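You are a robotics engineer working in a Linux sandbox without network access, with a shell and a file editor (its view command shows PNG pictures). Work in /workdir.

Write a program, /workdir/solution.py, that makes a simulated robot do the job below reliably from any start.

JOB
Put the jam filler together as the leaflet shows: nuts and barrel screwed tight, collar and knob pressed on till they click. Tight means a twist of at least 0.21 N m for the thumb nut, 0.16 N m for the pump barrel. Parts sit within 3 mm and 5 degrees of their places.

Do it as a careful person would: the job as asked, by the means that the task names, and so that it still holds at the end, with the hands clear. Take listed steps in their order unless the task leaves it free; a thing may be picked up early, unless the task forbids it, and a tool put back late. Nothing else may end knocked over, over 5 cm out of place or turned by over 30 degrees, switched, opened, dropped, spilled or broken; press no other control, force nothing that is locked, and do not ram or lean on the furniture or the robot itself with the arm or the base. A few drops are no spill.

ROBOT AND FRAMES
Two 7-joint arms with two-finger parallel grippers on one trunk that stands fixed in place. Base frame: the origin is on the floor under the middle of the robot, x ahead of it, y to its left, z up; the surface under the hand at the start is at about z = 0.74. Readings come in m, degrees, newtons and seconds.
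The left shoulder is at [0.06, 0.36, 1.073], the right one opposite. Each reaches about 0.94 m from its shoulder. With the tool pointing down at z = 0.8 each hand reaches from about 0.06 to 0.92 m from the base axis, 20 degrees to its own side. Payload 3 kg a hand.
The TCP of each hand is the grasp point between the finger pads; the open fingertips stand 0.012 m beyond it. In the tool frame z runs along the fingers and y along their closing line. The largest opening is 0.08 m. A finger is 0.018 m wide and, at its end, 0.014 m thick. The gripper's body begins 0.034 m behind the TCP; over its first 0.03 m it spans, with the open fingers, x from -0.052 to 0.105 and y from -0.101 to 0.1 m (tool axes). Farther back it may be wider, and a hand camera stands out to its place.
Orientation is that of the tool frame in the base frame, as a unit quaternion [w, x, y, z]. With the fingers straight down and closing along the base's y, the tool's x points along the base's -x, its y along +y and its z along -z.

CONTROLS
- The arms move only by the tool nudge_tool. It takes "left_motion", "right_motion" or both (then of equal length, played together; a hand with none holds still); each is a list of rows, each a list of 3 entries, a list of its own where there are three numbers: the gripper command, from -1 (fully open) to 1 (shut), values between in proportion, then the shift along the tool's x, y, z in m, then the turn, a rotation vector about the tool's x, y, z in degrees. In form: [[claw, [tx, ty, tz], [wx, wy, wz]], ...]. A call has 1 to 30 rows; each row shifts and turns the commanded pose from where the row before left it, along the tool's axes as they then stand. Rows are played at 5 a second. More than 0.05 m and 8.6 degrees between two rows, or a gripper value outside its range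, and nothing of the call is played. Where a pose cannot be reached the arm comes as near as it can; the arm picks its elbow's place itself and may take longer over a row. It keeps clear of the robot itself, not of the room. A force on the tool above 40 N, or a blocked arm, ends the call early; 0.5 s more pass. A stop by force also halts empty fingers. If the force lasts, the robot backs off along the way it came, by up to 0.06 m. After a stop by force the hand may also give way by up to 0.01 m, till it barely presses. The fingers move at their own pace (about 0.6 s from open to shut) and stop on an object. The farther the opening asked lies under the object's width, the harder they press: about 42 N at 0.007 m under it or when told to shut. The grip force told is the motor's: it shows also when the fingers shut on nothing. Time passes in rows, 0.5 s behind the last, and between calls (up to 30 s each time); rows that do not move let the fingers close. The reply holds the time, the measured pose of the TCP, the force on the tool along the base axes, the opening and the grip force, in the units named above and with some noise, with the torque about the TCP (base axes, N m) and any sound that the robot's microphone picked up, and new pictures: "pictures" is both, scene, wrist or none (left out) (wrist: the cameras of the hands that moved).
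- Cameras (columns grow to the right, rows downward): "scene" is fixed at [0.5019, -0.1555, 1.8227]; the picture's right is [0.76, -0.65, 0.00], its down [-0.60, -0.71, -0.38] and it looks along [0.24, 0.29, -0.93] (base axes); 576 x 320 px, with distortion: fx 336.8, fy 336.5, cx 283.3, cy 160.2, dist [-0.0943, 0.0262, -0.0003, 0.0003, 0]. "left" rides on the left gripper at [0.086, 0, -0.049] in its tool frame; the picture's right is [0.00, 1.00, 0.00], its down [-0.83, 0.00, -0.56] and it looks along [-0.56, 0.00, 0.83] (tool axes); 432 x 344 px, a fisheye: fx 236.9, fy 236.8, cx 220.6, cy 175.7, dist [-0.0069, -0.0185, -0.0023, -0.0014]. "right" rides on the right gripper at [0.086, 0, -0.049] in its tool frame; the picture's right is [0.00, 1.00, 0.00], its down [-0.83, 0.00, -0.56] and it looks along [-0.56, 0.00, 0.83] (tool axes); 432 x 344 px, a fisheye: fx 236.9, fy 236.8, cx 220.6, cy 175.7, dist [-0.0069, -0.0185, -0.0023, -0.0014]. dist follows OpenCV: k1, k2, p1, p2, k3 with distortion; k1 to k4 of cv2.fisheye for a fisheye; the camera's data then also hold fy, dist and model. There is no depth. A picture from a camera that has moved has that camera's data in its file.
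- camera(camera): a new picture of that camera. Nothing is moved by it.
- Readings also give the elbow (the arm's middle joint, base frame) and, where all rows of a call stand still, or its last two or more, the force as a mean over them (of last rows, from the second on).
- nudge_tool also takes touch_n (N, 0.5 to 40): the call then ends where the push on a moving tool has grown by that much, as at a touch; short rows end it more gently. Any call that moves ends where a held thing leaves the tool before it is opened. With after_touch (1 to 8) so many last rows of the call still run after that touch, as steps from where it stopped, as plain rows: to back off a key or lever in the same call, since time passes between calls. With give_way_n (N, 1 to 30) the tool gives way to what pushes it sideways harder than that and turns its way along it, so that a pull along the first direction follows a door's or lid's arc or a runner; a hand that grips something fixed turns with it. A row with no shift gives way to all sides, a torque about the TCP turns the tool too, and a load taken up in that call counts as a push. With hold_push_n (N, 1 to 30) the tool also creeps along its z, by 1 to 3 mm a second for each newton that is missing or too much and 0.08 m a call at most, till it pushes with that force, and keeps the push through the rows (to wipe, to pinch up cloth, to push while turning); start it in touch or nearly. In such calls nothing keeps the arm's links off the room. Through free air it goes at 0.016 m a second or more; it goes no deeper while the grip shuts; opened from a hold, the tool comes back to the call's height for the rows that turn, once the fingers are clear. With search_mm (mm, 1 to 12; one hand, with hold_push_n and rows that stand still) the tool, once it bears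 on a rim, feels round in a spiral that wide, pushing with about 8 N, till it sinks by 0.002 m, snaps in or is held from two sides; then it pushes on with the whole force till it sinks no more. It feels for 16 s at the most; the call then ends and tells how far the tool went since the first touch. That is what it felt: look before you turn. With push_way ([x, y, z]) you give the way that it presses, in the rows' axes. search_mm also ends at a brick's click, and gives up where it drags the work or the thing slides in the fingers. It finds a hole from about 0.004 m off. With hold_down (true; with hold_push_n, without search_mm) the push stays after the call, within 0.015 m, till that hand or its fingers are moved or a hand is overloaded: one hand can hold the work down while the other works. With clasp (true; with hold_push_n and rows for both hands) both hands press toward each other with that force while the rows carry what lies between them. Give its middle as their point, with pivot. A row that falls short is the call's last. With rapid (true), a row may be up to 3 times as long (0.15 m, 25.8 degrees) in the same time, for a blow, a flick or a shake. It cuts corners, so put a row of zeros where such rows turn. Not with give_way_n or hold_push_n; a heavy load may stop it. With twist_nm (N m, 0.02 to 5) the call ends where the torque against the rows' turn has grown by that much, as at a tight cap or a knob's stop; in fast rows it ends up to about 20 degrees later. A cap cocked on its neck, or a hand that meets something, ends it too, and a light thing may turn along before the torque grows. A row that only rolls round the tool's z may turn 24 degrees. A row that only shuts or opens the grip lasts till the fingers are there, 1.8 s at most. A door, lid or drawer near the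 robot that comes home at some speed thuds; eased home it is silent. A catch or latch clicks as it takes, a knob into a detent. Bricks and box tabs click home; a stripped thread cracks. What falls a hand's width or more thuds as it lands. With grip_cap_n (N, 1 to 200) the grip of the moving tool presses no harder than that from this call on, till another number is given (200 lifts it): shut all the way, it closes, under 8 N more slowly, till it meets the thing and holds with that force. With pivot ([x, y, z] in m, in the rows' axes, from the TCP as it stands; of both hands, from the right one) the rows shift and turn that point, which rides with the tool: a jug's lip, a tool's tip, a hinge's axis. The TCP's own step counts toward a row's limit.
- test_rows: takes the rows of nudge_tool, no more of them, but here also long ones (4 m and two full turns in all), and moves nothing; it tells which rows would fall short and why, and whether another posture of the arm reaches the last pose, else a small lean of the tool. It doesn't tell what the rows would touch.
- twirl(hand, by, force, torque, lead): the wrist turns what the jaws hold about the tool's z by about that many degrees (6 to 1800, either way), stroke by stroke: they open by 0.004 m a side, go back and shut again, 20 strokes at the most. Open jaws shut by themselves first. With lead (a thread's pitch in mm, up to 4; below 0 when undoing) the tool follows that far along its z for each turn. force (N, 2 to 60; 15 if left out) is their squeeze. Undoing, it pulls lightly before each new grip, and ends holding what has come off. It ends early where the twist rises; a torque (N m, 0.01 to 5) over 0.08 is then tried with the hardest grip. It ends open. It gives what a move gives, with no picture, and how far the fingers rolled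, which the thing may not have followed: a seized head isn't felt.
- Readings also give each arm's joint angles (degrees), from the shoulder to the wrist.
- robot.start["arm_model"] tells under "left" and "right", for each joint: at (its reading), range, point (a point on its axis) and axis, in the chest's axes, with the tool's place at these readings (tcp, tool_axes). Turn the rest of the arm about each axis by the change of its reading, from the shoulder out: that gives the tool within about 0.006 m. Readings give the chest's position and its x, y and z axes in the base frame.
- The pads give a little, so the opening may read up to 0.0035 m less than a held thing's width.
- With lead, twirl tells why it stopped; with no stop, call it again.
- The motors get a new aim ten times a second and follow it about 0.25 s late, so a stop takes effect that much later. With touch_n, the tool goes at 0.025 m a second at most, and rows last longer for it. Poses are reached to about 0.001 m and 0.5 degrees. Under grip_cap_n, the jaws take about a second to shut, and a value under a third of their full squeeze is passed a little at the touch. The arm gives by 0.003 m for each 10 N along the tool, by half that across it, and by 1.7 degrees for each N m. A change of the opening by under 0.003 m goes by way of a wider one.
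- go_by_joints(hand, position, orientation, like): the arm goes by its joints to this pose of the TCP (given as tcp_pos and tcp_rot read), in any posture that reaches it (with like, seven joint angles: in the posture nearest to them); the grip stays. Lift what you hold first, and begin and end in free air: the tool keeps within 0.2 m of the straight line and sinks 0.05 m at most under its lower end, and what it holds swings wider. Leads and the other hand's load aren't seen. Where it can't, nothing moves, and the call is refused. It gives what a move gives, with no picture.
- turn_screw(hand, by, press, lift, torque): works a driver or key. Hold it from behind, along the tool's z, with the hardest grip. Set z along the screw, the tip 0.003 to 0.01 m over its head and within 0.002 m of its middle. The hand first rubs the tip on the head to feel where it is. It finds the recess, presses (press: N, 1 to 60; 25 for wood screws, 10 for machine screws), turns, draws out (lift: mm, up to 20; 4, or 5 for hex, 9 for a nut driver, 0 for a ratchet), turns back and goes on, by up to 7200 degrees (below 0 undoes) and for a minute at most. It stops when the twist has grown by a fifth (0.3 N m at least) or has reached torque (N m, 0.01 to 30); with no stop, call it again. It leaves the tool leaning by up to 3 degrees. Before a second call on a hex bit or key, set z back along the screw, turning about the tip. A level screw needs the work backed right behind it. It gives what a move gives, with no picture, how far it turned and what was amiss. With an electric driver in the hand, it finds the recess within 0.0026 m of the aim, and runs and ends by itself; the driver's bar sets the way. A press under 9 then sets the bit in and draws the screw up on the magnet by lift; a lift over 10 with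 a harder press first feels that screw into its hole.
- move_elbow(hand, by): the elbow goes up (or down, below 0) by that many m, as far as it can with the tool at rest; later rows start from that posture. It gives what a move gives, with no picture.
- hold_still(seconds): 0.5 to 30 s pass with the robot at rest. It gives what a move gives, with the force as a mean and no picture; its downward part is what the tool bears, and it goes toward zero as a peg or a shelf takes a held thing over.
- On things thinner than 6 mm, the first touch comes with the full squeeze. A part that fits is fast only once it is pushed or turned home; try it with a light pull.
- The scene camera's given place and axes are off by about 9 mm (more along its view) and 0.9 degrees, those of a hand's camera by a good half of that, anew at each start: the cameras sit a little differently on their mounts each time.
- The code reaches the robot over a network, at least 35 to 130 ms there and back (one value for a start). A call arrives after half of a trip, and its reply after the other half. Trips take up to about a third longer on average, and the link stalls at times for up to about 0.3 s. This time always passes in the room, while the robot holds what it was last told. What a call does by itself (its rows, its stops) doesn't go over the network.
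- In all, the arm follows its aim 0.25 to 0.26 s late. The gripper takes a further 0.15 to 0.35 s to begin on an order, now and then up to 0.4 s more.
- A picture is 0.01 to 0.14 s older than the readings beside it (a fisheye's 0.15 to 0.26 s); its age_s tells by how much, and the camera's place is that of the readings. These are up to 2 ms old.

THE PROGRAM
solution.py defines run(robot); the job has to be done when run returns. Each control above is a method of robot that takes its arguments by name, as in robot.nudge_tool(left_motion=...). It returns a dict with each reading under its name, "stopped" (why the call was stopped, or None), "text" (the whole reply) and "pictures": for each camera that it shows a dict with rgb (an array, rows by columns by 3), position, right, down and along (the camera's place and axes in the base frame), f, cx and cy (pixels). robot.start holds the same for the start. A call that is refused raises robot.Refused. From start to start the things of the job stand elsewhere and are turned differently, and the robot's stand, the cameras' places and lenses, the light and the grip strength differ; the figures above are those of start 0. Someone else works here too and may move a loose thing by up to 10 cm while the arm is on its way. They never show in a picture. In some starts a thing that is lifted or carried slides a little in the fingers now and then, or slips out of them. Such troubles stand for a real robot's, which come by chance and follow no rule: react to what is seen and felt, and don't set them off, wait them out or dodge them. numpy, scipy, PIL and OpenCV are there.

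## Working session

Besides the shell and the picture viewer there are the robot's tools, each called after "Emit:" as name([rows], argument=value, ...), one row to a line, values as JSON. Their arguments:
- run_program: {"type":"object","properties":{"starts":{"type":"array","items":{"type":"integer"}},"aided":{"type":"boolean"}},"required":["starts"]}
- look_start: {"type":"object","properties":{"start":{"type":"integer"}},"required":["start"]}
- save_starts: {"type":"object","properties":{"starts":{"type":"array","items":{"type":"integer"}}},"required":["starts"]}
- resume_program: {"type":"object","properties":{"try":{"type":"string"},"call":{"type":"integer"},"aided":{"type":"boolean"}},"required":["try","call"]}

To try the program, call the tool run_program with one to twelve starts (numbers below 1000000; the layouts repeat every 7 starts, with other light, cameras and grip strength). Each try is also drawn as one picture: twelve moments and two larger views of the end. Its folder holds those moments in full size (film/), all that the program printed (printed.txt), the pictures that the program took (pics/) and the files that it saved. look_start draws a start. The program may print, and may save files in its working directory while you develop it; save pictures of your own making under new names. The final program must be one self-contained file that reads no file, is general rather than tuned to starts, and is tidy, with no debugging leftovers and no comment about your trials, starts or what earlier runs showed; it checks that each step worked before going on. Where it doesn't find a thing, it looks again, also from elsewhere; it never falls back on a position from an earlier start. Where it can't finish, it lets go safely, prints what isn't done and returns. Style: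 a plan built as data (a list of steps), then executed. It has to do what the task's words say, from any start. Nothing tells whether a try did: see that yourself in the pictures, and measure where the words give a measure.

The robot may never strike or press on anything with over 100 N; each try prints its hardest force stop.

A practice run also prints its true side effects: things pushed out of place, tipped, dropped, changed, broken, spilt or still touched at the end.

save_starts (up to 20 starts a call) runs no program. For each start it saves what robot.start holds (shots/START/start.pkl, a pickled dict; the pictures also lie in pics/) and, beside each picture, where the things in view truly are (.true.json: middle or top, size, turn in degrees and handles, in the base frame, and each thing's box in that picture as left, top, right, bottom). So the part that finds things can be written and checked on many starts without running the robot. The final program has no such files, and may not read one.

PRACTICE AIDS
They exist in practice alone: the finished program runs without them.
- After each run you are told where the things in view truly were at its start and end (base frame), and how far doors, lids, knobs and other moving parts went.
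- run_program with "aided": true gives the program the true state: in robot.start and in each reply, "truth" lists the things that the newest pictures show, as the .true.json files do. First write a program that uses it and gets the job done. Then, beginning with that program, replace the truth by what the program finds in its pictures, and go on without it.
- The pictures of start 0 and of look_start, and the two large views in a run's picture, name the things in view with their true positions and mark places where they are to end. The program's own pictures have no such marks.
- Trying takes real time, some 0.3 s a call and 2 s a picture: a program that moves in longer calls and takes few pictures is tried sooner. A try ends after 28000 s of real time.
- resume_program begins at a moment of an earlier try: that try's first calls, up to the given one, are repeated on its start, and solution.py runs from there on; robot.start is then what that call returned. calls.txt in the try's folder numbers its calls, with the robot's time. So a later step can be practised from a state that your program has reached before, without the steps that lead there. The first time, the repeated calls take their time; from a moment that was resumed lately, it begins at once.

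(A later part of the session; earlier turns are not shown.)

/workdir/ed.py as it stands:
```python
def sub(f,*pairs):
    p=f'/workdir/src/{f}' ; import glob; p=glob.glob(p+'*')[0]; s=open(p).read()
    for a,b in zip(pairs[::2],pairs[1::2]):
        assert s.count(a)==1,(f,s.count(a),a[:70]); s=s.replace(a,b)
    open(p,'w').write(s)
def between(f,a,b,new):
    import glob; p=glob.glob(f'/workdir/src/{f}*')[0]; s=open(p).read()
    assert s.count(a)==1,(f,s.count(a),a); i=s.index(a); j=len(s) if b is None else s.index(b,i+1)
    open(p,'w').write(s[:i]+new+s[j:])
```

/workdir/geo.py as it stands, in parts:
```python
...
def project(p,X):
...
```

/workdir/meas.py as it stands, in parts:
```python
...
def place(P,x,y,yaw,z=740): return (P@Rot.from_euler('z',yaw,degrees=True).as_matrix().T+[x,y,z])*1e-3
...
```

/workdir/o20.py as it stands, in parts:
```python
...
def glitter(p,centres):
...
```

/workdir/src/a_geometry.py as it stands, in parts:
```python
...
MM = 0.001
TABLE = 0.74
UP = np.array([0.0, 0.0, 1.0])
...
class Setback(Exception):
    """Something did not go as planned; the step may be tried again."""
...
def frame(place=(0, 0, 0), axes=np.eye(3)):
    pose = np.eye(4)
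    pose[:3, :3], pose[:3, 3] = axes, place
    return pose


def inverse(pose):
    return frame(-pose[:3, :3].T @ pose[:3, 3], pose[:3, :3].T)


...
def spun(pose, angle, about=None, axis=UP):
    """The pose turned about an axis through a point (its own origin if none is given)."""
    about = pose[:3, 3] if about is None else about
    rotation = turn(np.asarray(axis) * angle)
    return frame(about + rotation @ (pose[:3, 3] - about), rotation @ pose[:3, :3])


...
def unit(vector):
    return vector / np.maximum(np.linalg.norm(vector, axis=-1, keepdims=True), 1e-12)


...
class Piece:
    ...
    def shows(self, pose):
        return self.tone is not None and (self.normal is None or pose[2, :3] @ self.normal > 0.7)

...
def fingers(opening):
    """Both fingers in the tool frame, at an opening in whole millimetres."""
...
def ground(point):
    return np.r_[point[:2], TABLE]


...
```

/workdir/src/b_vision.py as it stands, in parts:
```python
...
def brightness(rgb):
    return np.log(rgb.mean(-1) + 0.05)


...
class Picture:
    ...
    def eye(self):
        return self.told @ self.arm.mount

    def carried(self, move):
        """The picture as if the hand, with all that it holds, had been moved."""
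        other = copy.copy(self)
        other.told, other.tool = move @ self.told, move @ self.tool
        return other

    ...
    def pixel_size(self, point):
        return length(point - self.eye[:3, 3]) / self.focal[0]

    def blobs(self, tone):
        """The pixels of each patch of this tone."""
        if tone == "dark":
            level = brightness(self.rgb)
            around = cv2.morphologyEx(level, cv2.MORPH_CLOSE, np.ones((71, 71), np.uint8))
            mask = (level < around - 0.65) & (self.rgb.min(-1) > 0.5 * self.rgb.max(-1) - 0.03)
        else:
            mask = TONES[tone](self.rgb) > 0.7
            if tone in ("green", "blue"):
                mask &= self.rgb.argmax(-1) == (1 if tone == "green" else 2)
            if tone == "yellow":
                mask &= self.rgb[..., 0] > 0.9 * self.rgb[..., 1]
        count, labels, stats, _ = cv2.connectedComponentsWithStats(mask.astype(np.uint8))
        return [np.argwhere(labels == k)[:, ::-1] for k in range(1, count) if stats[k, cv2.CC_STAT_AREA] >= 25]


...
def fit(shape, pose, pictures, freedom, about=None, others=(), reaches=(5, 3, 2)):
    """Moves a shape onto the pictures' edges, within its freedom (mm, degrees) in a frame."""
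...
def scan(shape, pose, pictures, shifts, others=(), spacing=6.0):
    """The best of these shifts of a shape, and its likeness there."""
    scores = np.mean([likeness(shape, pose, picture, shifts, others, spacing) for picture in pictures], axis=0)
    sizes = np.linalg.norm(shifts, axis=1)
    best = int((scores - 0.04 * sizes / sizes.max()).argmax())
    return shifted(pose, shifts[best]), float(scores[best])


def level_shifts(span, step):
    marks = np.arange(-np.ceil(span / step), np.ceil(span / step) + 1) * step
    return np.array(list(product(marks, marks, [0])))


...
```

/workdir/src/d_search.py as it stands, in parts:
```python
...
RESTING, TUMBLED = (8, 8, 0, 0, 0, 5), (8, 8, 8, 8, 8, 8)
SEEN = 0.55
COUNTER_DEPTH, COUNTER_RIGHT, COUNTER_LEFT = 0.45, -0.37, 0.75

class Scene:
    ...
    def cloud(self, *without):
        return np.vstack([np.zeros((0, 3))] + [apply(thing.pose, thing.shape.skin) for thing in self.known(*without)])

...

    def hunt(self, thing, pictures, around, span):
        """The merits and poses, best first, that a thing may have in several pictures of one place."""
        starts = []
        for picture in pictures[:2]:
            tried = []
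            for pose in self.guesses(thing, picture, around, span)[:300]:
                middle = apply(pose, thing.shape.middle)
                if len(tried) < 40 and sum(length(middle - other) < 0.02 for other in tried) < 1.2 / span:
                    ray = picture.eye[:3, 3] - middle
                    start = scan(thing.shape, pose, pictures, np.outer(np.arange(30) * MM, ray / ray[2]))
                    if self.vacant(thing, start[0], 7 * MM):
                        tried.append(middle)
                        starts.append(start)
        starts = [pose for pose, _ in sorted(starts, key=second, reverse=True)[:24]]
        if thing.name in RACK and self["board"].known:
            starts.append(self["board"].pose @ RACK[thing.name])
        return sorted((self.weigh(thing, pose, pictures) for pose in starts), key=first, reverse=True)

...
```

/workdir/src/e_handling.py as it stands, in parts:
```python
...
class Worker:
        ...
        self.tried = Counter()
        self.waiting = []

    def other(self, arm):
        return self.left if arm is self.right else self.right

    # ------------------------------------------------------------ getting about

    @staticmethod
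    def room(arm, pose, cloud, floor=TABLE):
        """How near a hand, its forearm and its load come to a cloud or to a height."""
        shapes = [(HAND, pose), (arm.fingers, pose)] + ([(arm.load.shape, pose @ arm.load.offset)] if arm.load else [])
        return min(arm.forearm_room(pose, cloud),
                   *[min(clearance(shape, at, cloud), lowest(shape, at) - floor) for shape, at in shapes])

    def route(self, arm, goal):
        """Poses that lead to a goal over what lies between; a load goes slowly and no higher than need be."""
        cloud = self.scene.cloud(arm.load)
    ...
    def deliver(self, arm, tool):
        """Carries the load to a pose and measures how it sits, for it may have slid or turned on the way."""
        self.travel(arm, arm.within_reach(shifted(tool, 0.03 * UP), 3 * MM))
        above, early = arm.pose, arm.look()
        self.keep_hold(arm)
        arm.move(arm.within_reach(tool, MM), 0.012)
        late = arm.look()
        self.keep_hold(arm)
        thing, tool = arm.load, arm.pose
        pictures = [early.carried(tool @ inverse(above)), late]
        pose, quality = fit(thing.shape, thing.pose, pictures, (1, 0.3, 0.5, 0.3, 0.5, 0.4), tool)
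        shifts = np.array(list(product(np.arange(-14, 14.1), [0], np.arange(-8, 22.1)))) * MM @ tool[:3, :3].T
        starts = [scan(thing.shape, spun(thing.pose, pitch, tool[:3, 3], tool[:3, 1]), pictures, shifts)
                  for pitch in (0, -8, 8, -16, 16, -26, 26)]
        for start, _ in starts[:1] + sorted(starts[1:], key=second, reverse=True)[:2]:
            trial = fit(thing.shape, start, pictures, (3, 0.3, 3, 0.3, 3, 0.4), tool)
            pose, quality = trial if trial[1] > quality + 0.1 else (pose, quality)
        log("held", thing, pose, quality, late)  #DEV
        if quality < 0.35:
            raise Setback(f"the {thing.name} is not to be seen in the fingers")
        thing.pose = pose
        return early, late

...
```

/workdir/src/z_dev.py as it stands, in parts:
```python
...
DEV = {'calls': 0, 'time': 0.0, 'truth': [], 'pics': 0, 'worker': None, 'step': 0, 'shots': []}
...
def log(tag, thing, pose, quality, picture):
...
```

```bash
cd /workdir && python3 - <<'E'
from ed import sub, between
sub('b_','''    def blobs(self, tone):''','''    def glitter(self, centres, radius):
        """How well the mottled grey cap of a polished ball, on plain ground, shows at each of these centres."""
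        mottle = np.sqrt(np.maximum(cv2.cornerMinEigenVal(brightness(self.rgb), 3), 0))
        grey = (self.rgb.min(-1) > 0.7 * self.rgb.max(-1)) & (self.rgb.mean(-1) > 0.25)
        busy, size = np.minimum(mottle / 0.03, 1) * grey, radius / self.pixel_size(centres.mean(0))
        cap, around = (cv2.GaussianBlur(busy, (0, 0), share * size) for share in (0.4, 1.3))
        pixels = self.project(centres + 0.8 * radius * unit(unit(self.eye[:3, 3] - centres) + UP))
        columns, rows = np.clip(pixels.round().astype(int), 0, self.size - 1).T
        return (cap - around)[rows, columns] * self.shows(pixels)

    def blobs(self, tone):''')
sub('d_','''    def hunt(self, thing, pictures, around, span):
        """The merits and poses, best first, that a thing may have in several pictures of one place."""
''','''    def hunt_ball(self, ball, pictures, around, span):
        """The ball mirrors the ground, so that its outline hardly shows; it is told by its glitter."""
        radius = ball.shape.height / 2
        spots = ground(around) + level_shifts(span, max(MM, span / 85))
        spots = spots[np.abs(spots[:, 0] - self.front - COUNTER_DEPTH / 2) < COUNTER_DEPTH / 2]
        centres = np.vstack([spots + (level * MM + radius) * UP for level in LEVELS])
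        gaps = cKDTree(self.cloud(ball)).query(centres, distance_upper_bound=0.02)[0] - radius
        centres = centres[(gaps > -3 * MM) & (np.minimum(gaps, centres[:, 2] - radius - TABLE) < 1.5 * MM)]
        merits = 2 * np.mean([picture.glitter(centres, radius) for picture in pictures], axis=0) - 0.2
        return [(merits[index], frame(centres[index] - radius * UP)) for index in np.argsort(-merits)[:600]]

    def hunt(self, thing, pictures, around, span):
        """The merits and poses, best first, that a thing may have in several pictures of one place."""
        if thing.kind == "ball":
            return self.hunt_ball(thing, pictures, around, span)
''','''SEEN = 0.55
''','''LEVELS = (0, 6, 12, 71)  # of the counter, the board, the base and the mounted block, in mm
SEEN = 0.55
''')
between('e_','''        thing, tool = arm.load, arm.pose
        pictures = [early.carried''','''    @staticmethod
    def let_go''','''        self.gauge(arm, [early.carried(arm.pose @ inverse(above)), late])
        return early, late

    @staticmethod
    def gauge(arm, pictures):
        """Measures the load in the fingers. The ball cannot slide far and stay in them, so it is not searched for."""
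        thing, tool = arm.load, arm.pose
        pose, quality = fit(thing.shape, thing.pose, pictures, (1, 0.3, 0.5, 0.3, 0.5, 0.4), tool)
        shifts = np.array(list(product(np.arange(-14, 14.1), [0], np.arange(-8, 22.1)))) * MM @ tool[:3, :3].T
        starts = [scan(thing.shape, spun(thing.pose, pitch, tool[:3, 3], tool[:3, 1]), pictures, shifts)
                  for pitch in (0, -8, 8, -16, 16, -26, 26) if thing.kind != "ball"]
        for start, _ in starts[:1] + sorted(starts[1:], key=second, reverse=True)[:2]:
            trial = fit(thing.shape, start, pictures, (3, 0.3, 3, 0.3, 3, 0.4), tool)
            pose, quality = trial if trial[1] > quality + 0.1 else (pose, quality)
        log("held", thing, pose, quality, pictures[-1])  #DEV
        if quality < 0.35:
            raise Setback(f"the {thing.name} is not to be seen in the fingers")
        thing.pose = pose

''')
E
cat ed.py; grep -n -A34 "def deliver" src/e_handling.py
```

```text
def sub(f,*pairs):
    p=f'/workdir/src/{f}' ; import glob; p=glob.glob(p+'*')[0]; s=open(p).read()
    for a,b in zip(pairs[::2],pairs[1::2]):
        assert s.count(a)==1,(f,s.count(a),a[:70]); s=s.replace(a,b)
    open(p,'w').write(s)
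def between(f,a,b,new):
    import glob; p=glob.glob(f'/workdir/src/{f}*')[0]; s=open(p).read()
    assert s.count(a)==1,(f,s.count(a),a); i=s.index(a); j=len(s) if b is None else s.index(b,i+1)
    open(p,'w').write(s[:i]+new+s[j:])
311:    def deliver(self, arm, tool):
312-        """Carries the load to a pose and measures how it sits, for it may have slid or turned on the way."""
313-        self.travel(arm, arm.within_reach(shifted(tool, 0.03 * UP), 3 * MM))
314-        above, early = arm.pose, arm.look()
315-        self.keep_hold(arm)
316-        arm.move(arm.within_reach(tool, MM), 0.012)
317-        late = arm.look()
318-        self.keep_hold(arm)
319-        self.gauge(arm, [early.carried(arm.pose @ inverse(above)), late])
320-        return early, late
321-
322-    @staticmethod
323-    def gauge(arm, pictures):
324-        """Measures the load in the fingers. The ball cannot slide far and stay in them, so it is not searched for."""
325-        thing, tool = arm.load, arm.pose
326-        pose, quality = fit(thing.shape, thing.pose, pictures, (1, 0.3, 0.5, 0.3, 0.5, 0.4), tool)
327-        shifts = np.array(list(product(np.arange(-14, 14.1), [0], np.arange(-8, 22.1)))) * MM @ tool[:3, :3].T
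328-        starts = [scan(thing.shape, spun(thing.pose, pitch, tool[:3, 3], tool[:3, 1]), pictures, shifts)
329-                  for pitch in (0, -8, 8, -16, 16, -26, 26) if thing.kind != "ball"]
330-        for start, _ in starts[:1] + sorted(starts[1:], key=second, reverse=True)[:2]:
331-            trial = fit(thing.shape, start, pictures, (3, 0.3, 3, 0.3, 3, 0.4), tool)
332-            pose, quality = trial if trial[1] > quality + 0.1 else (pose, quality)
333-        log("held", thing, pose, quality, pictures[-1])  #DEV
334-        if quality < 0.35:
335-            raise Setback(f"the {thing.name} is not to be seen in the fingers")
336-        thing.pose = pose
337-
338-    @staticmethod
339-    def let_go(arm, play=6 * MM, way=0.04 * UP):
340-        """Opens the fingers and takes them away."""
341-        arm.grip(arm.opening + 2 * play)
342-        if arm.load:
343-            arm.load.attach(None)
344-            arm.load = None
345-        arm.move(arm.within_reach(shifted(arm.pose, way), MM), 0.012)
```

```bash
cd /workdir && ls && cat build.py && wc -l src/* && diff -r tmp/src_029 src
```

```text
build.py
ed.py
exp
geo.py
h1.py
h2.py
h3.py
lg
lib0.py
lib1.py
m1.py
m2.py
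m3.py
m4.py
meas.py
o1.py
o10.py
o11.py
o12.py
o13.py
o14.py
o15.py
o16.py
o17.py
o18.py
o19.py
o2.py
o20.py
o21.py
o22.py
o3.py
o4.py
o5.py
o6.py
o7.py
o8.py
o9.py
off.py
pics
runs
shots
sim.py
sim2.py
sim3.py
sim4.py
solution.py
src
start0
t1.py
t2.py
t3.py
t4.py
t5.py
tmp
"""build.py final | dev [--state file] [--last n] [--exp file]"""
import sys,glob,argparse
a=argparse.ArgumentParser(); a.add_argument('mode'); a.add_argument('--state'); a.add_argument('--last',type=int,default=99); a.add_argument('--exp'); a.add_argument('--skip',default=''); a=a.parse_args()
src=''.join(open(f).read() for f in sorted(glob.glob('/workdir/src/[a-y]_*.py')))
if a.mode=='final':
    src='\n'.join(l for l in src.split('\n') if not l.rstrip().endswith('#DEV'))
else:
    src+=open('/workdir/src/z_dev.py').read()
    st=open(a.state).read() if a.state else 'None'
    src+=f"\nSTATE = {st}\nLAST = {a.last}\nSKIP = [{a.skip}]\n"
    if a.state: print('resume at call',eval(st)['calls'])
    if a.exp: src+=open(a.exp).read()
compile(src,'solution.py','exec'); open('/workdir/solution.py','w').write(src)
   378 src/a_geometry.py
   313 src/b_vision.py
   173 src/c_motion.py
   281 src/d_search.py
   616 src/e_handling.py
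   559 src/f_job.py
    98 src/z_dev.py
  2418 total
diff -r tmp/src_029/b_vision.py src/b_vision.py
103a104,113
>     def glitter(self, centres, radius):
>         """How well the mottled grey cap of a polished ball, on plain ground, shows at each of these centres."""
>         mottle = np.sqrt(np.maximum(cv2.cornerMinEigenVal(brightness(self.rgb), 3), 0))
>         grey = (self.rgb.min(-1) > 0.7 * self.rgb.max(-1)) & (self.rgb.mean(-1) > 0.25)
>         busy, size = np.minimum(mottle / 0.03, 1) * grey, radius / self.pixel_size(centres.mean(0))
>         cap, around = (cv2.GaussianBlur(busy, (0, 0), share * size) for share in (0.4, 1.3))
>         pixels = self.project(centres + 0.8 * radius * unit(unit(self.eye[:3, 3] - centres) + UP))
>         columns, rows = np.clip(pixels.round().astype(int), 0, self.size - 1).T
>         return (cap - around)[rows, columns] * self.shows(pixels)
> 
diff -r tmp/src_029/d_search.py src/d_search.py
40a41
> LEVELS = (0, 6, 12, 71)  # of the counter, the board, the base and the mounted block, in mm
191a193,199
>     @staticmethod
>     def is_board(shape, pose, pictures):
>         """Whether an outline is filled with the board's colour, as those of its pegs and cups are."""
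>         middles = apply(pose, [piece.middle for piece in shape.solids])
>         colours = np.vstack([picture.colours(picture.project(middles)[None])[0] for picture in pictures])
>         return np.mean(TONES["yellow"](colours) > 0.7) > 0.8
> 
209c217,228
<         return merit * self.vacant(thing, pose), pose
---
>         return merit * (self.vacant(thing, pose) and not self.is_board(shape, pose, pictures)), pose
> 
>     def hunt_ball(self, ball, pictures, around, span):
>         """The ball mirrors the ground, so that its outline hardly shows; it is told by its glitter."""
>         radius = ball.shape.height / 2
>         spots = ground(around) + level_shifts(span, max(MM, span / 85))
>         spots = spots[np.abs(spots[:, 0] - self.front - COUNTER_DEPTH / 2) < COUNTER_DEPTH / 2]
>         centres = np.vstack([spots + (level * MM + radius) * UP for level in LEVELS])
>         gaps = cKDTree(self.cloud(ball)).query(centres, distance_upper_bound=0.02)[0] - radius
>         centres = centres[(gaps > -3 * MM) & (np.minimum(gaps, centres[:, 2] - radius - TABLE) < 1.5 * MM)]
>         merits = 2 * np.mean([picture.glitter(centres, radius) for picture in pictures], axis=0) - 0.2
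>         return [(merits[index], frame(centres[index] - radius * UP)) for index in np.argsort(-merits)[:600]]
212a232,233
>         if thing.kind == "ball":
>             return self.hunt_ball(thing, pictures, around, span)
diff -r tmp/src_029/e_handling.py src/e_handling.py
318a319,324
>         self.gauge(arm, [early.carried(arm.pose @ inverse(above)), late])
>         return early, late
> 
>     @staticmethod
>     def gauge(arm, pictures):
>         """Measures the load in the fingers. The ball cannot slide far and stay in them, so it is not searched for."""
320d325
<         pictures = [early.carried(tool @ inverse(above)), late]
324c329
<                   for pitch in (0, -8, 8, -16, 16, -26, 26)]
---
>                   for pitch in (0, -8, 8, -16, 16, -26, 26) if thing.kind != "ball"]
328c333
<         log("held", thing, pose, quality, late)  #DEV
---
>         log("held", thing, pose, quality, pictures[-1])  #DEV
332d336
<         return early, late
```

```bash
cd /workdir && python3 build.py final && awk 'length>120' solution.py | wc -l && cat o18.py && cat exp/ball.py && cat src/z_dev.py
```

```text
0
import os; os.environ['OMP_NUM_THREADS']=os.environ['OPENBLAS_NUM_THREADS']='1'
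from off import *
import re
from multiprocessing import Pool
def sets(s):
    d=rundir(30,s)
    for l in open(d+'/log.txt'):
        m=re.match(r'\s*[\d.]+ (LOST|CLOSE) ball (\d+) \[([^\]]*)\]',l)
        if m: yield s,m.group(1),int(m.group(2)),np.array(m.group(3).split(),float)
def load(s,n):
    d=rundir(30,s); P=[shot(d,n+k) for k in range(3)]; W=P[2].W
    t=[t for p in P for t in p.truth if t['name']=='valve ball']
    return P,W,(np.array(t[-1]['centre']) if t else np.zeros(3))
def one(a):
    s,kind,n,at=a; P,W,true=load(s,n); sc=W.scene; b=sc['ball']
    R=sc.hunt(b,P,at,0.17 if kind=='LOST' else 0.035)
    return a,true,[(m,p) for m,p in R]
if __name__=='__main__':
    jobs=[a for s in range(98,104) for a in sets(s)]
    t0=time.time(); R=Pool(2).map(one,jobs); pickle.dump(R,open('tmp/ballsets.pkl','wb')); print(len(jobs),time.time()-t0)
import os, zlib
_prepare = prepare
def prepare(w, done):
    m = re.search(r'start(\d+)', os.getcwd())
    seed = int(m.group(1)) if m else zlib.crc32(repr(w.left.pose.round(5).tolist()).encode())
    DEV['rng'] = np.random.default_rng(seed); DEV['fresh'] = True
    trace('CWD', os.getcwd(), seed)
    DEV['limit'] = 1400
    DEV['drops'] = set()
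    if seed != 96:
        SKIP.extend([4, 5, 6, 7, 8, 9, 10, 11, 12, 15, 16, 17]); DEV['drops'] = {'ball'}; DEV['limit'] = 720
    _prepare(w, done)
_let_go = Worker.let_go
def let_go(arm, play=6 * MM, way=0.04 * UP):
    if arm.load and arm.load.name == 'ball':
        arm.look(); tell(arm, 'ball', 'cage')
        arm.grip(arm.opening + 2 * play)
        arm.load.attach(None); arm.load = None
        arm.look(); tell(arm, 'ball', 'cage')
        arm.move(arm.within_reach(shifted(arm.pose, way), MM), 0.012)
        arm.look(); tell(arm, 'ball', 'cage')
    else: _let_go(arm, play, way)
Worker.let_go = staticmethod(let_go)
_pick = Worker.pick
def pick(self, thing, arm, grip, hold):
    _pick(self, thing, arm, grip, hold)
    DEV['rows'] = None
    if thing.name in DEV['drops']:
        DEV['drops'].remove(thing.name); DEV['rows'] = int(DEV['rng'].integers(1, 12))
Worker.pick = pick
_call = Arm.call
def call(self, control, **k):
    key = self.side + '_motion'
    if control == 'nudge_tool' and self.load and DEV.get('rows') is not None and len(k) == 1:
        rows, n = k[key], DEV['rows']
        if n < len(rows):
            DEV['rows'] = None
            wide = float(np.clip(1 - (self.opening + 0.008) / 0.04, -1, 1))
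            trace('INJECT', self.load.name, 'row', n, 'of', len(rows))
            _call(self, control, **{key: [[wide if i >= n else r[0], *r[1:]] for i, r in enumerate(rows)]})
            _call(self, control, **{key: [[wide, [0, 0, 0], [0, 0, 0]]]})
            return _call(self, control, **{key: [[1, [0, 0, 0], [0, 0, 0]]]})
        DEV['rows'] -= len(rows)
    return _call(self, control, **k)
Arm.call = call


# ---------------------------------------------------------------- development aids
import pickle, base64, time, traceback
np.set_printoptions(suppress=True, precision=4, linewidth=250)
KIND = {'filler base':'base','pump block':'block','jam nozzle':'nozzle','valve cage':'cage','valve ball':'ball','jam hopper':'hopper','hopper lid':'lid','piston':'piston','thumb nut':'nut','pump barrel':'barrel','barrel collar':'collar','pump knob':'knob','draining board':'board'}
DEV = {'calls': 0, 'time': 0.0, 'truth': [], 'pics': 0, 'worker': None, 'step': 0, 'shots': []}
def trace(*a):
    with open('log.txt', 'a') as f:
        print(f"{DEV['time']:6.1f}", *[round(x, 3) if isinstance(x, float) else x for x in a], file=f)
def show(p): return f"{(p[:3,3]*1e3).round(1)} yaw {bearing(p[:3,0]):.1f} lean {swing(UP,p[:3,2])[:2].round(1)}"
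def log(tag, thing, pose, quality, picture):
    mid = apply(pose, thing.shape.middle)
    c = [t for t in DEV['truth'] if KIND.get(t['name']) == thing.kind]
    e = ''
    if c:
        t = min(c, key=lambda t: length(t['centre'] - mid)); e = f"err {((mid - t['centre'])*1e3).round(1)} tyaw {t['yaw']} ttilt {t['tilt']}"
    d = ((pose[:3,3]-thing.place)*1e3).round(1) if thing.known else ''
    if tag != 'weigh' and (tag != 'found' or quality > 0.4):
        trace('  ', tag, thing.name, f"q {quality:.2f} pic {getattr(picture,'number',None)}", show(pose), 'd', d, e)
def state_of(w):
    cname = lambda c: None if c is None else getattr(c, 'name', None) or c.side
    return {'things': {n: (cname(t.carrier), None if t.offset is None else t.offset.tolist(), t.fitted) for n, t in w.scene.things.items()},
            'arms': {a.side: (a.mount.tolist(), a.claw, cname(a.load)) for a in w.arms}, 'front': w.scene.front, 'step': DEV['step'], 'calls': DEV['calls']}
def restore(w, s):
    by = {**w.scene.things, 'left': w.left, 'right': w.right, None: None}
    for n, (c, o, f) in s['things'].items():
        t = w.scene[n]; t.carrier, t.offset, t.fitted = by[c], None if o is None else np.array(o), f
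    for a in w.arms:
        m, a.claw, l = s['arms'][a.side]; a.mount, a.load = np.array(m), by[l]
    w.scene.front = s['front']; DEV['calls'] = s['calls']; DEV['step'] = s['step']
def mark(w, name):
    if not DEV.get('fresh'): w.left.pause()
    open(f"state_{DEV['step']}{name and '_'+name}.txt", 'w').write(repr(state_of(w)))
    trace('MARK', DEV['step'], name, 'call', DEV['calls'])
class Stop(Exception): pass
def prepare(w, done):
    DEV['worker'] = w
    if STATE:
        restore(w, STATE)
    for n, s in enumerate(PLAN):
        if n < DEV['step'] or n in SKIP:
            done.add(s)
            if s.seat: w.scene[s.seat.part].finished = True
    if 'experiment' in globals():
        experiment(w); raise Stop()
def begin(w, number, title):
    if number > LAST: raise Stop()
    DEV['step'] = number
    trace('=====', number, title); mark(w, '')
_look = Arm.look
def look(self):
    p = _look(self); p.number = DEV['pics']; DEV['pics'] += 1
    w = DEV['worker']
    pickle.dump({'side': self.side, 'pose': self.pose, 'opening': self.opening, 'state': state_of(w), 'data': {**DEV['data'], 'rgb': cv2.imencode('.png', DEV['data']['rgb'])[1]}, 'truth': DEV['truth']}, open(f'p{p.number}.pkl', 'wb'))
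    return p
Arm.look = look
class Logged:
    def __init__(s, robot): s.r = robot; s.start = robot.start; s.Refused = robot.Refused
    def __getattr__(s, name):
        def call(**k):
            if DEV['time'] > DEV.get('limit', 2600): raise Stop()
            r = getattr(s.r, name)(**k); DEV['calls'] += 1
            if r.get('truth'): DEV['truth'] = r['truth']
            if name == 'camera':
                DEV['data'] = r['pictures'][k['camera']]; return r
            if name == 'test_rows': return r
            if name == 'hold_still' and k['seconds'] == 0.5: DEV['time'] = r['time']; return r
            DEV['time'] = r['time']
            h = k.get('hand') or ('right' if 'right_motion' in k else 'left')
            if name == 'hold_still': h = DEV.get('hand', h)
            DEV['hand'] = h
            rows = k.get(h + '_motion', [])
            opts = {a: np.round(b, 2).tolist() for a, b in k.items() if 'motion' not in a and a != 'hand'}
            extra = [l for l in r['text'].split('\n') if l.strip() and not l.startswith(('time', 'left_', 'right_', 'chest', 'left joints', 'right joints'))]
            q = r[h + '_tcp_rot']; y, l = split(frame(axes=Rotation.from_quat([q[1], q[2], q[3], q[0]]).as_matrix()), 0)
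            trace(f"#{DEV['calls']}", h[0], name if name != 'nudge_tool' else len(rows), opts or '', (np.array(r[h + '_tcp_pos']) * 1e3).round(1), f"y{y:.1f} t{length(l):.1f}", 'F', *r[h + '_force'], 'M', *r[h + '_moment'], 'w', round(r[h + '_grip_width'] * 1e3, 1), r[h + '_grasp_force'], 'J', *[round(j) for j in r[h + '_joint angles']], *extra)
            return r
        return call
_run = run
def run(robot):
    t0 = time.time()
    try: _run(robot)
    except Stop: print('stop')
    except Exception:
        trace(traceback.format_exc()); print(traceback.format_exc()[-600:])
    print('step', DEV['step'], 'time', DEV['time'], 'pics', DEV['pics'], 'real', round(time.time() - t0))
def tell(a, *names):
    T = DEV['truth']; B = [t for t in T if t['name'] == 'pump block']
    for t in T:
        if KIND.get(t['name']) in names and length(np.array(t['centre'][:2]) - a.pose[:2, 3]) < 0.07:
            rel = ''
            if B and t is not B[0]:
                rel = (apply(inverse(frame(np.array(B[0]['centre']) - 0.016 * UP, turn(UP * B[0]['yaw'])) @ frame((0, 0.009, 0))), t['centre']) / MM).round(1)
            trace('   TRUE', t['name'], t['centre'], t['yaw'], t['tilt'], t['foot_top_z'], rel)
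def roll(a, by, step=12, **k):
    n = int(abs(by) / step + 0.99)
    a.call('nudge_tool', **{a.side + '_motion': [[a.claw, [0, 0, 0], [0, 0, by / n]]] * n}, **k)
```

```bash
cd /workdir && cat src/d_search.py
```

```text
# ---------------------------------------------------------------- finding things

@dataclass(frozen=True)
class Mark:
    """The coloured patch that gives a thing away: tone, middle and sides (mm), step in yaw."""
    tone: str
    point: tuple
    sides: tuple
    step: int = 360


MARKS = {
    "base": Mark("red", (0, -40, 12), (40, 150), 90),
    "board": Mark("yellow", (0, 0, 6), (190, 250), 90),
    "block": Mark("blue", (-36, 0, 32), (42, 42), 4),
    "lid": Mark("blue", (0, 0, 23), (23, 28)),
    "cage": Mark("blue", (0, 0, 18), (27, 40)),
    "collar": Mark("green", (0, 0, 9), (37, 40)),
    "knob": Mark("red", (0, 0, 23), (37, 40)),
    "nut": Mark("dark", (0, 0, 9), (28, 30)),
    "nozzle": Mark("red", (0, 0, 28), (18, 21), 10),
}
FORWARDS = turn([90, 0, 0]) @ turn([0, 0, 90])
RACK = {
    "left nozzle": frame(np.array([-85, -4, 22]) * MM, FORWARDS),
    "right nozzle": frame(np.array([-15, -4, 22]) * MM, FORWARDS),
    "barrel": frame(np.array([-25, 55, 6]) * MM),
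    "piston": frame(np.array([-90, 55, 6]) * MM),
    "hopper": frame(np.array([70, 40, 6]) * MM),
    "ball": frame(np.array([75, -57, 10]) * MM),
}
LOOSE = ("base", "board", "block", "lid", "cage", "collar", "knob", "left nut", "right nut")
RESTS = {
    "block": (0, 180, 270), "nut": (0, 42, 90, 180), "nozzle": (94,), "barrel": (0, 90, 180), "piston": (0, 94),
    "collar": (0, 90, 180), "knob": (0, 60, 180), "cage": (0, 90, 180), "ball": (0,),
    "hopper": (0, 63, 90, 180), "lid": (0,),
}
RESTING, TUMBLED = (8, 8, 0, 0, 0, 5), (8, 8, 8, 8, 8, 8)
LEVELS = (0, 6, 12, 71)  # of the counter, the board, the base and the mounted block, in mm
SEEN = 0.55
COUNTER_DEPTH, COUNTER_RIGHT, COUNTER_LEFT = 0.45, -0.37, 0.75


class Scene:
    """All that is known about the counter and the things on it."""

    def __init__(self):
        self.things = {name: Thing(name, name.split()[-1]) for name in LOOSE + tuple(RACK)}
        self.front = None

    def __getitem__(self, name):
        return self.things[name]

    def known(self, *without):
        return [thing for thing in self.things.values() if thing.known and thing not in without]

    def small(self):
        """The things that stand loose and may be put aside."""
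        return [thing for thing in self.known() if thing.name in LOOSE[3:] + ("hopper",) and thing.carrier is None]

    def cloud(self, *without):
        return np.vstack([np.zeros((0, 3))] + [apply(thing.pose, thing.shape.skin) for thing in self.known(*without)])

    def screens(self, *without):
        """The things at rest, which may hide others."""
        return [(other.shape, other.pose) for other in self.known(*without) if other.root.carrier is None]

    def touched(self):
        for thing in self.things.values():
            thing.views = []

    def confirm(self, thing, picture, span=0.01, least=SEEN):
        """Measures a resting thing anew; false if the picture shows that it is not about where it was."""
        thing, block = thing.root, self["block"]
        shape, others = thing.shape, self.screens(thing)
        if block.fitted and block.root is thing:
            shape, others = shape.joined(block.shape, block.offset), self.screens(thing, block)
        if extent(shape, thing.pose, picture, others) < 1.5 * shape.radius / picture.pixel_size(thing.middle):
            trace("   hidden", thing.name, picture.number)  #DEV
            return True
        pose, quality = fit(shape, thing.pose, [picture], RESTING, None, others)
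        if quality < 0.85:
            nearby = slide(shape, thing.pose, picture, span, others)[0]
            trial = fit(shape, nearby, [picture], RESTING, None, others)
            pose, quality = trial if trial[1] > quality + 0.05 else (pose, quality)
        log("confirm", thing, pose, quality, picture)  #DEV
        if quality < least:
            return quality >= 0.8 * thing.merit
        thing.views = (thing.views[-1:] if apart(pose, thing.pose) < 2.5 * MM else []) + [picture]
        if len(thing.views) > 1:
            pose = fit(shape, pose, thing.views, RESTING, None, others, (3, 2))[0]
        thing.pose = pose
        return True

    def refresh(self, pictures):
        """Measures anew the loose things that these pictures show well, for a fall may have pushed them."""
        for thing, picture in product(self.known(), pictures):
            near = picture.shows(picture.project(thing.middle), 50) and picture.pixel_size(thing.middle) < 1.4 * MM
            if near and thing.carrier is None:
                self.confirm(thing, picture, 0.02, 0.8)

    def sound(self, part, home, expected, travel, picture):
        """Measures a part that should be on its way into a seat: its pose and how well that fits."""
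        others, play = self.screens(part), (0.1, 0.1, 3, 0.5, 0.5, 0)
        start = home @ frame(expected * MM * UP)
        pose, quality = fit(part.shape, start, [picture], play, start, others)
        shifts = np.outer(np.arange(-6, 6.1, 0.5) * MM, home[:3, 2])
        for short in np.arange(0, travel + 1, 12) * MM:
            start = scan(part.shape, home @ frame(short * UP), [picture], shifts, others, 4)[0]
            trial = fit(part.shape, start, [picture], play, start, others)
            pose, quality = trial if trial[1] > quality + 0.1 else (pose, quality)
        log("sound", part, pose, quality, picture)  #DEV
        return pose, quality

    def proposals(self, thing, picture):
        """Poses at which the picture might show the thing, from the patches of its colour."""
        mark, others = MARKS[thing.kind], self.screens(thing)
        point = np.array(mark.point) * MM
        if thing.lost:
            spot = ground(apply(thing.last_pose, thing.shape.middle))
            last = rested(thing.shape, spot, bearing(thing.last_pose[:3, 0]))
            yield slide(thing.shape, last, picture, 0.1, others, 12)[0]
        for pixels in picture.blobs(mark.tone):
            patch = picture.on_level(pixels, TABLE + point[2])
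            centre, sides, angle = cv2.minAreaRect((patch[:, :2] / MM).astype(np.float32))
            ratio = np.sort(sides) / mark.sides
            centre = np.r_[np.array(centre) * MM, TABLE + point[2]]
            if ratio.min() < 0.55 or ratio[0] > 1.6 or ratio[1] > 2.4 or picture.pixel_size(centre) > 2.5 * MM:
                continue
            poses = [frame(centre, turn(UP * (angle + yaw))) @ frame(-point) for yaw in range(0, 360, mark.step)]
            span = max(0.006, 0.08 * mark.sides[1] * MM)
            if len(poses) > 4:
                poses = sorted(poses, key=lambda pose: -slide(thing.shape, pose, picture, 3 * MM, (), 12)[1])[:3]
            yield max((slide(thing.shape, pose, picture, span, others) for pose in poses), key=second)[0]

    @staticmethod
    def racked(thing, pose, board_pose):
        return thing.name in RACK and apart(pose, board_pose @ RACK[thing.name]) < 0.012

    def vacant(self, thing, pose, overlap=4 * MM):
        """Whether a thing could be at a pose without lying inside another; its own holder is no hindrance."""
        skin, middle = apply(pose, thing.shape.skin), apply(pose, thing.shape.middle)
        near = [other for other in self.known(thing)
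                if length(other.middle - middle) < other.shape.radius + thing.shape.radius
                and not (other.kind == "board" and self.racked(thing, pose, other.pose))
                and not (thing.kind == "board" and other.name in RACK)]
        return all(clearance(other.shape, other.pose, skin) > -overlap
                   and clearance(thing.shape, pose, apply(other.pose, other.shape.skin)) > -overlap for other in near)

    def find(self, thing, pictures):
        """Looks for a thing all over these pictures and tells whether it is there."""
        others = self.screens(thing)
        found = []
        for picture in pictures:
            for pose in self.proposals(thing, picture):
                pose, quality = fit(thing.shape, pose, [picture], RESTING, None, others)
                fresh = all(apart(pose, earlier) > 3 * MM for _, earlier in found)
                if fresh and quality > 0.4 and self.vacant(thing, pose):
                    pose, quality = fit(thing.shape, pose, pictures, RESTING, None, others)
                    found.append((quality, pose))
                    log("found", thing, pose, quality, picture)  #DEV
        quality, pose = max(found, key=first, default=(0, None))
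        if quality >= SEEN:
            thing.found(pose, quality)
        return quality >= SEEN

    def guesses(self, thing, picture, around, span):
        """Poses for a thing that may have tumbled, likeliest first, from a sweep round a place."""
        shape = thing.shape
        step = max(2.4 * MM, shape.radius / 15)
        half = span / np.ceil(span / (15 * step))
        cell, marks = level_shifts(half, step), np.arange(half - span, span, 2 * half)
        attitudes = []
        for tilt in RESTS[thing.kind]:
            arm = shape.radius * (1.0 if thing.kind == "block" else np.sin(np.radians(tilt)))
            attitudes += [(yaw, tilt) for yaw in np.linspace(0, 360, int(2.4 * arm / step) + 1, endpoint=False)]
        taken = self.cloud(thing)
        taken = cKDTree(taken[taken[:, 2] > TABLE + 0.013, :2])
        found = []
        for spot in ground(around) + np.array(list(product(marks, marks, [0]))):
            places = spot + cell
            shifts = cell[picture.shows(picture.project(places)) & (taken.query(places[:, :2])[0] > 2 * MM)
                          & (np.abs(places[:, 0] - self.front - COUNTER_DEPTH / 2) < COUNTER_DEPTH / 2)]
            blur = max(2.0, 0.8 * step / picture.pixel_size(spot))
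            for yaw, tilt in attitudes if len(shifts) else ():
                pose = rested(shape, spot, yaw, tilt)
                scores = likeness(shape, pose, picture, shifts, (), 4 * blur, blur)
                found.append((scores.max(), shifted(pose, shifts[scores.argmax()])))
        return [pose for _, pose in sorted(found, key=first, reverse=True)]

    @staticmethod
    def is_board(shape, pose, pictures):
        """Whether an outline is filled with the board's colour, as those of its pegs and cups are."""
        middles = apply(pose, [piece.middle for piece in shape.solids])
        colours = np.vstack([picture.colours(picture.project(middles)[None])[0] for picture in pictures])
        return np.mean(TONES["yellow"](colours) > 0.7) > 0.8

    def weigh(self, thing, pose, pictures):
        """Fits a thing freely; the merit is less where it shows little, hangs in the air or lies in the counter."""
        shape, others = thing.shape, self.screens(thing)
        middle = frame(apply(pose, shape.middle))
        pose, quality = fit(shape, pose, pictures, TUMBLED, middle, others, (6, 4, 3, 2))
        lean = swing(pose[:3, 2], UP * np.sign(pose[2, 2]))
        if length(lean) < 14:
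            level = spun(pose, 1, apply(pose, shape.middle), lean)
            level = fit(shape, level, pictures, (3, 3, 3, 0, 0, 3), middle, others, (3, 2))
            pose, quality = level if level[1] > quality - 0.04 else (pose, quality)
        shown, *whole = (sum(extent(shape, at, view, screens) for view in pictures) for at, screens in (
            (pose, others), (pose, ()), (rested(shape, ground(middle[:3, 3]), bearing(pose[:3, 0])), ())))
        gap = min(lowest(shape, pose) - TABLE, max(0.0, clearance(shape, pose, self.cloud(thing)) - MM))
        merit = quality - 0.3 * (1 - shown / max(*whole, 1)) - 0.03 * max(0.0, abs(gap) / MM - 1)
        if thing.kind == "block" and tilt_of(pose) > 45:
            merit -= 0.05
        log("weigh", thing, pose, merit, pictures[-1])  #DEV
        return merit * (self.vacant(thing, pose) and not self.is_board(shape, pose, pictures)), pose

    def hunt_ball(self, ball, pictures, around, span):
        """The ball mirrors the ground, so that its outline hardly shows; it is told by its glitter."""
        radius = ball.shape.height / 2
        spots = ground(around) + level_shifts(span, max(MM, span / 85))
        spots = spots[np.abs(spots[:, 0] - self.front - COUNTER_DEPTH / 2) < COUNTER_DEPTH / 2]
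        centres = np.vstack([spots + (level * MM + radius) * UP for level in LEVELS])
        gaps = cKDTree(self.cloud(ball)).query(centres, distance_upper_bound=0.02)[0] - radius
        centres = centres[(gaps > -3 * MM) & (np.minimum(gaps, centres[:, 2] - radius - TABLE) < 1.5 * MM)]
        merits = 2 * np.mean([picture.glitter(centres, radius) for picture in pictures], axis=0) - 0.2
        return [(merits[index], frame(centres[index] - radius * UP)) for index in np.argsort(-merits)[:600]]

    def hunt(self, thing, pictures, around, span):
        """The merits and poses, best first, that a thing may have in several pictures of one place."""
        if thing.kind == "ball":
            return self.hunt_ball(thing, pictures, around, span)
        starts = []
        for picture in pictures[:2]:
            tried = []
            for pose in self.guesses(thing, picture, around, span)[:300]:
                middle = apply(pose, thing.shape.middle)
                if len(tried) < 40 and sum(length(middle - other) < 0.02 for other in tried) < 1.2 / span:
                    ray = picture.eye[:3, 3] - middle
                    start = scan(thing.shape, pose, pictures, np.outer(np.arange(30) * MM, ray / ray[2]))
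                    if self.vacant(thing, start[0], 7 * MM):
                        tried.append(middle)
                        starts.append(start)
        starts = [pose for pose, _ in sorted(starts, key=second, reverse=True)[:24]]
        if thing.name in RACK and self["board"].known:
            starts.append(self["board"].pose @ RACK[thing.name])
        return sorted((self.weigh(thing, pose, pictures) for pose in starts), key=first, reverse=True)

    def suspects(self, thing, pictures, around):
        """The few places round a point that are worth a closer look for a thing."""
        places = []
        for merit, pose in self.hunt(thing, pictures, around, 0.17):
            middle = apply(pose, thing.shape.middle)
            if merit > 0.42 and all(length(middle - other) > 0.03 for other in places):
                places.append(middle)
        return places[:3]

    def stock_board(self, pictures):
        """Takes the washed parts to be in their holders, with the board the way round that fits."""
        def evidence(pose):
            return sum(slide(self[name].shape, pose @ holder, picture, 0.005)[1]
                       for name, holder in RACK.items() for picture in pictures)

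        board = self["board"]
        board.pose = max((board.pose, spun(board.pose, 180)), key=evidence)
        for name, holder in RACK.items():
            self[name].pose = board.pose @ holder

    def find_front(self, pictures):
        """Finds the counter's front edge: the first sharp line that runs all across."""
        xs, ys = np.arange(0.35, 0.8, 0.002), np.arange(-0.3, 0.6, 0.01)
        points = np.stack(np.broadcast_arrays(xs[:, None], ys[None], TABLE), -1)
        steps = []
        for picture in pictures:
            pixels = picture.project(points)
            level, shown = np.log(picture.colours(pixels)[..., 2] + 0.05), picture.shows(pixels)
            steps.append(np.where(shown[6:] & shown[:-6], level[6:] - level[:-6], np.nan))
        steps = np.hstack(steps)
        counted = np.isfinite(steps).sum(1) >= 20
        self.front = float(xs[3:-3][counted][np.nanmedian(steps[counted], axis=1).argmax()])
```

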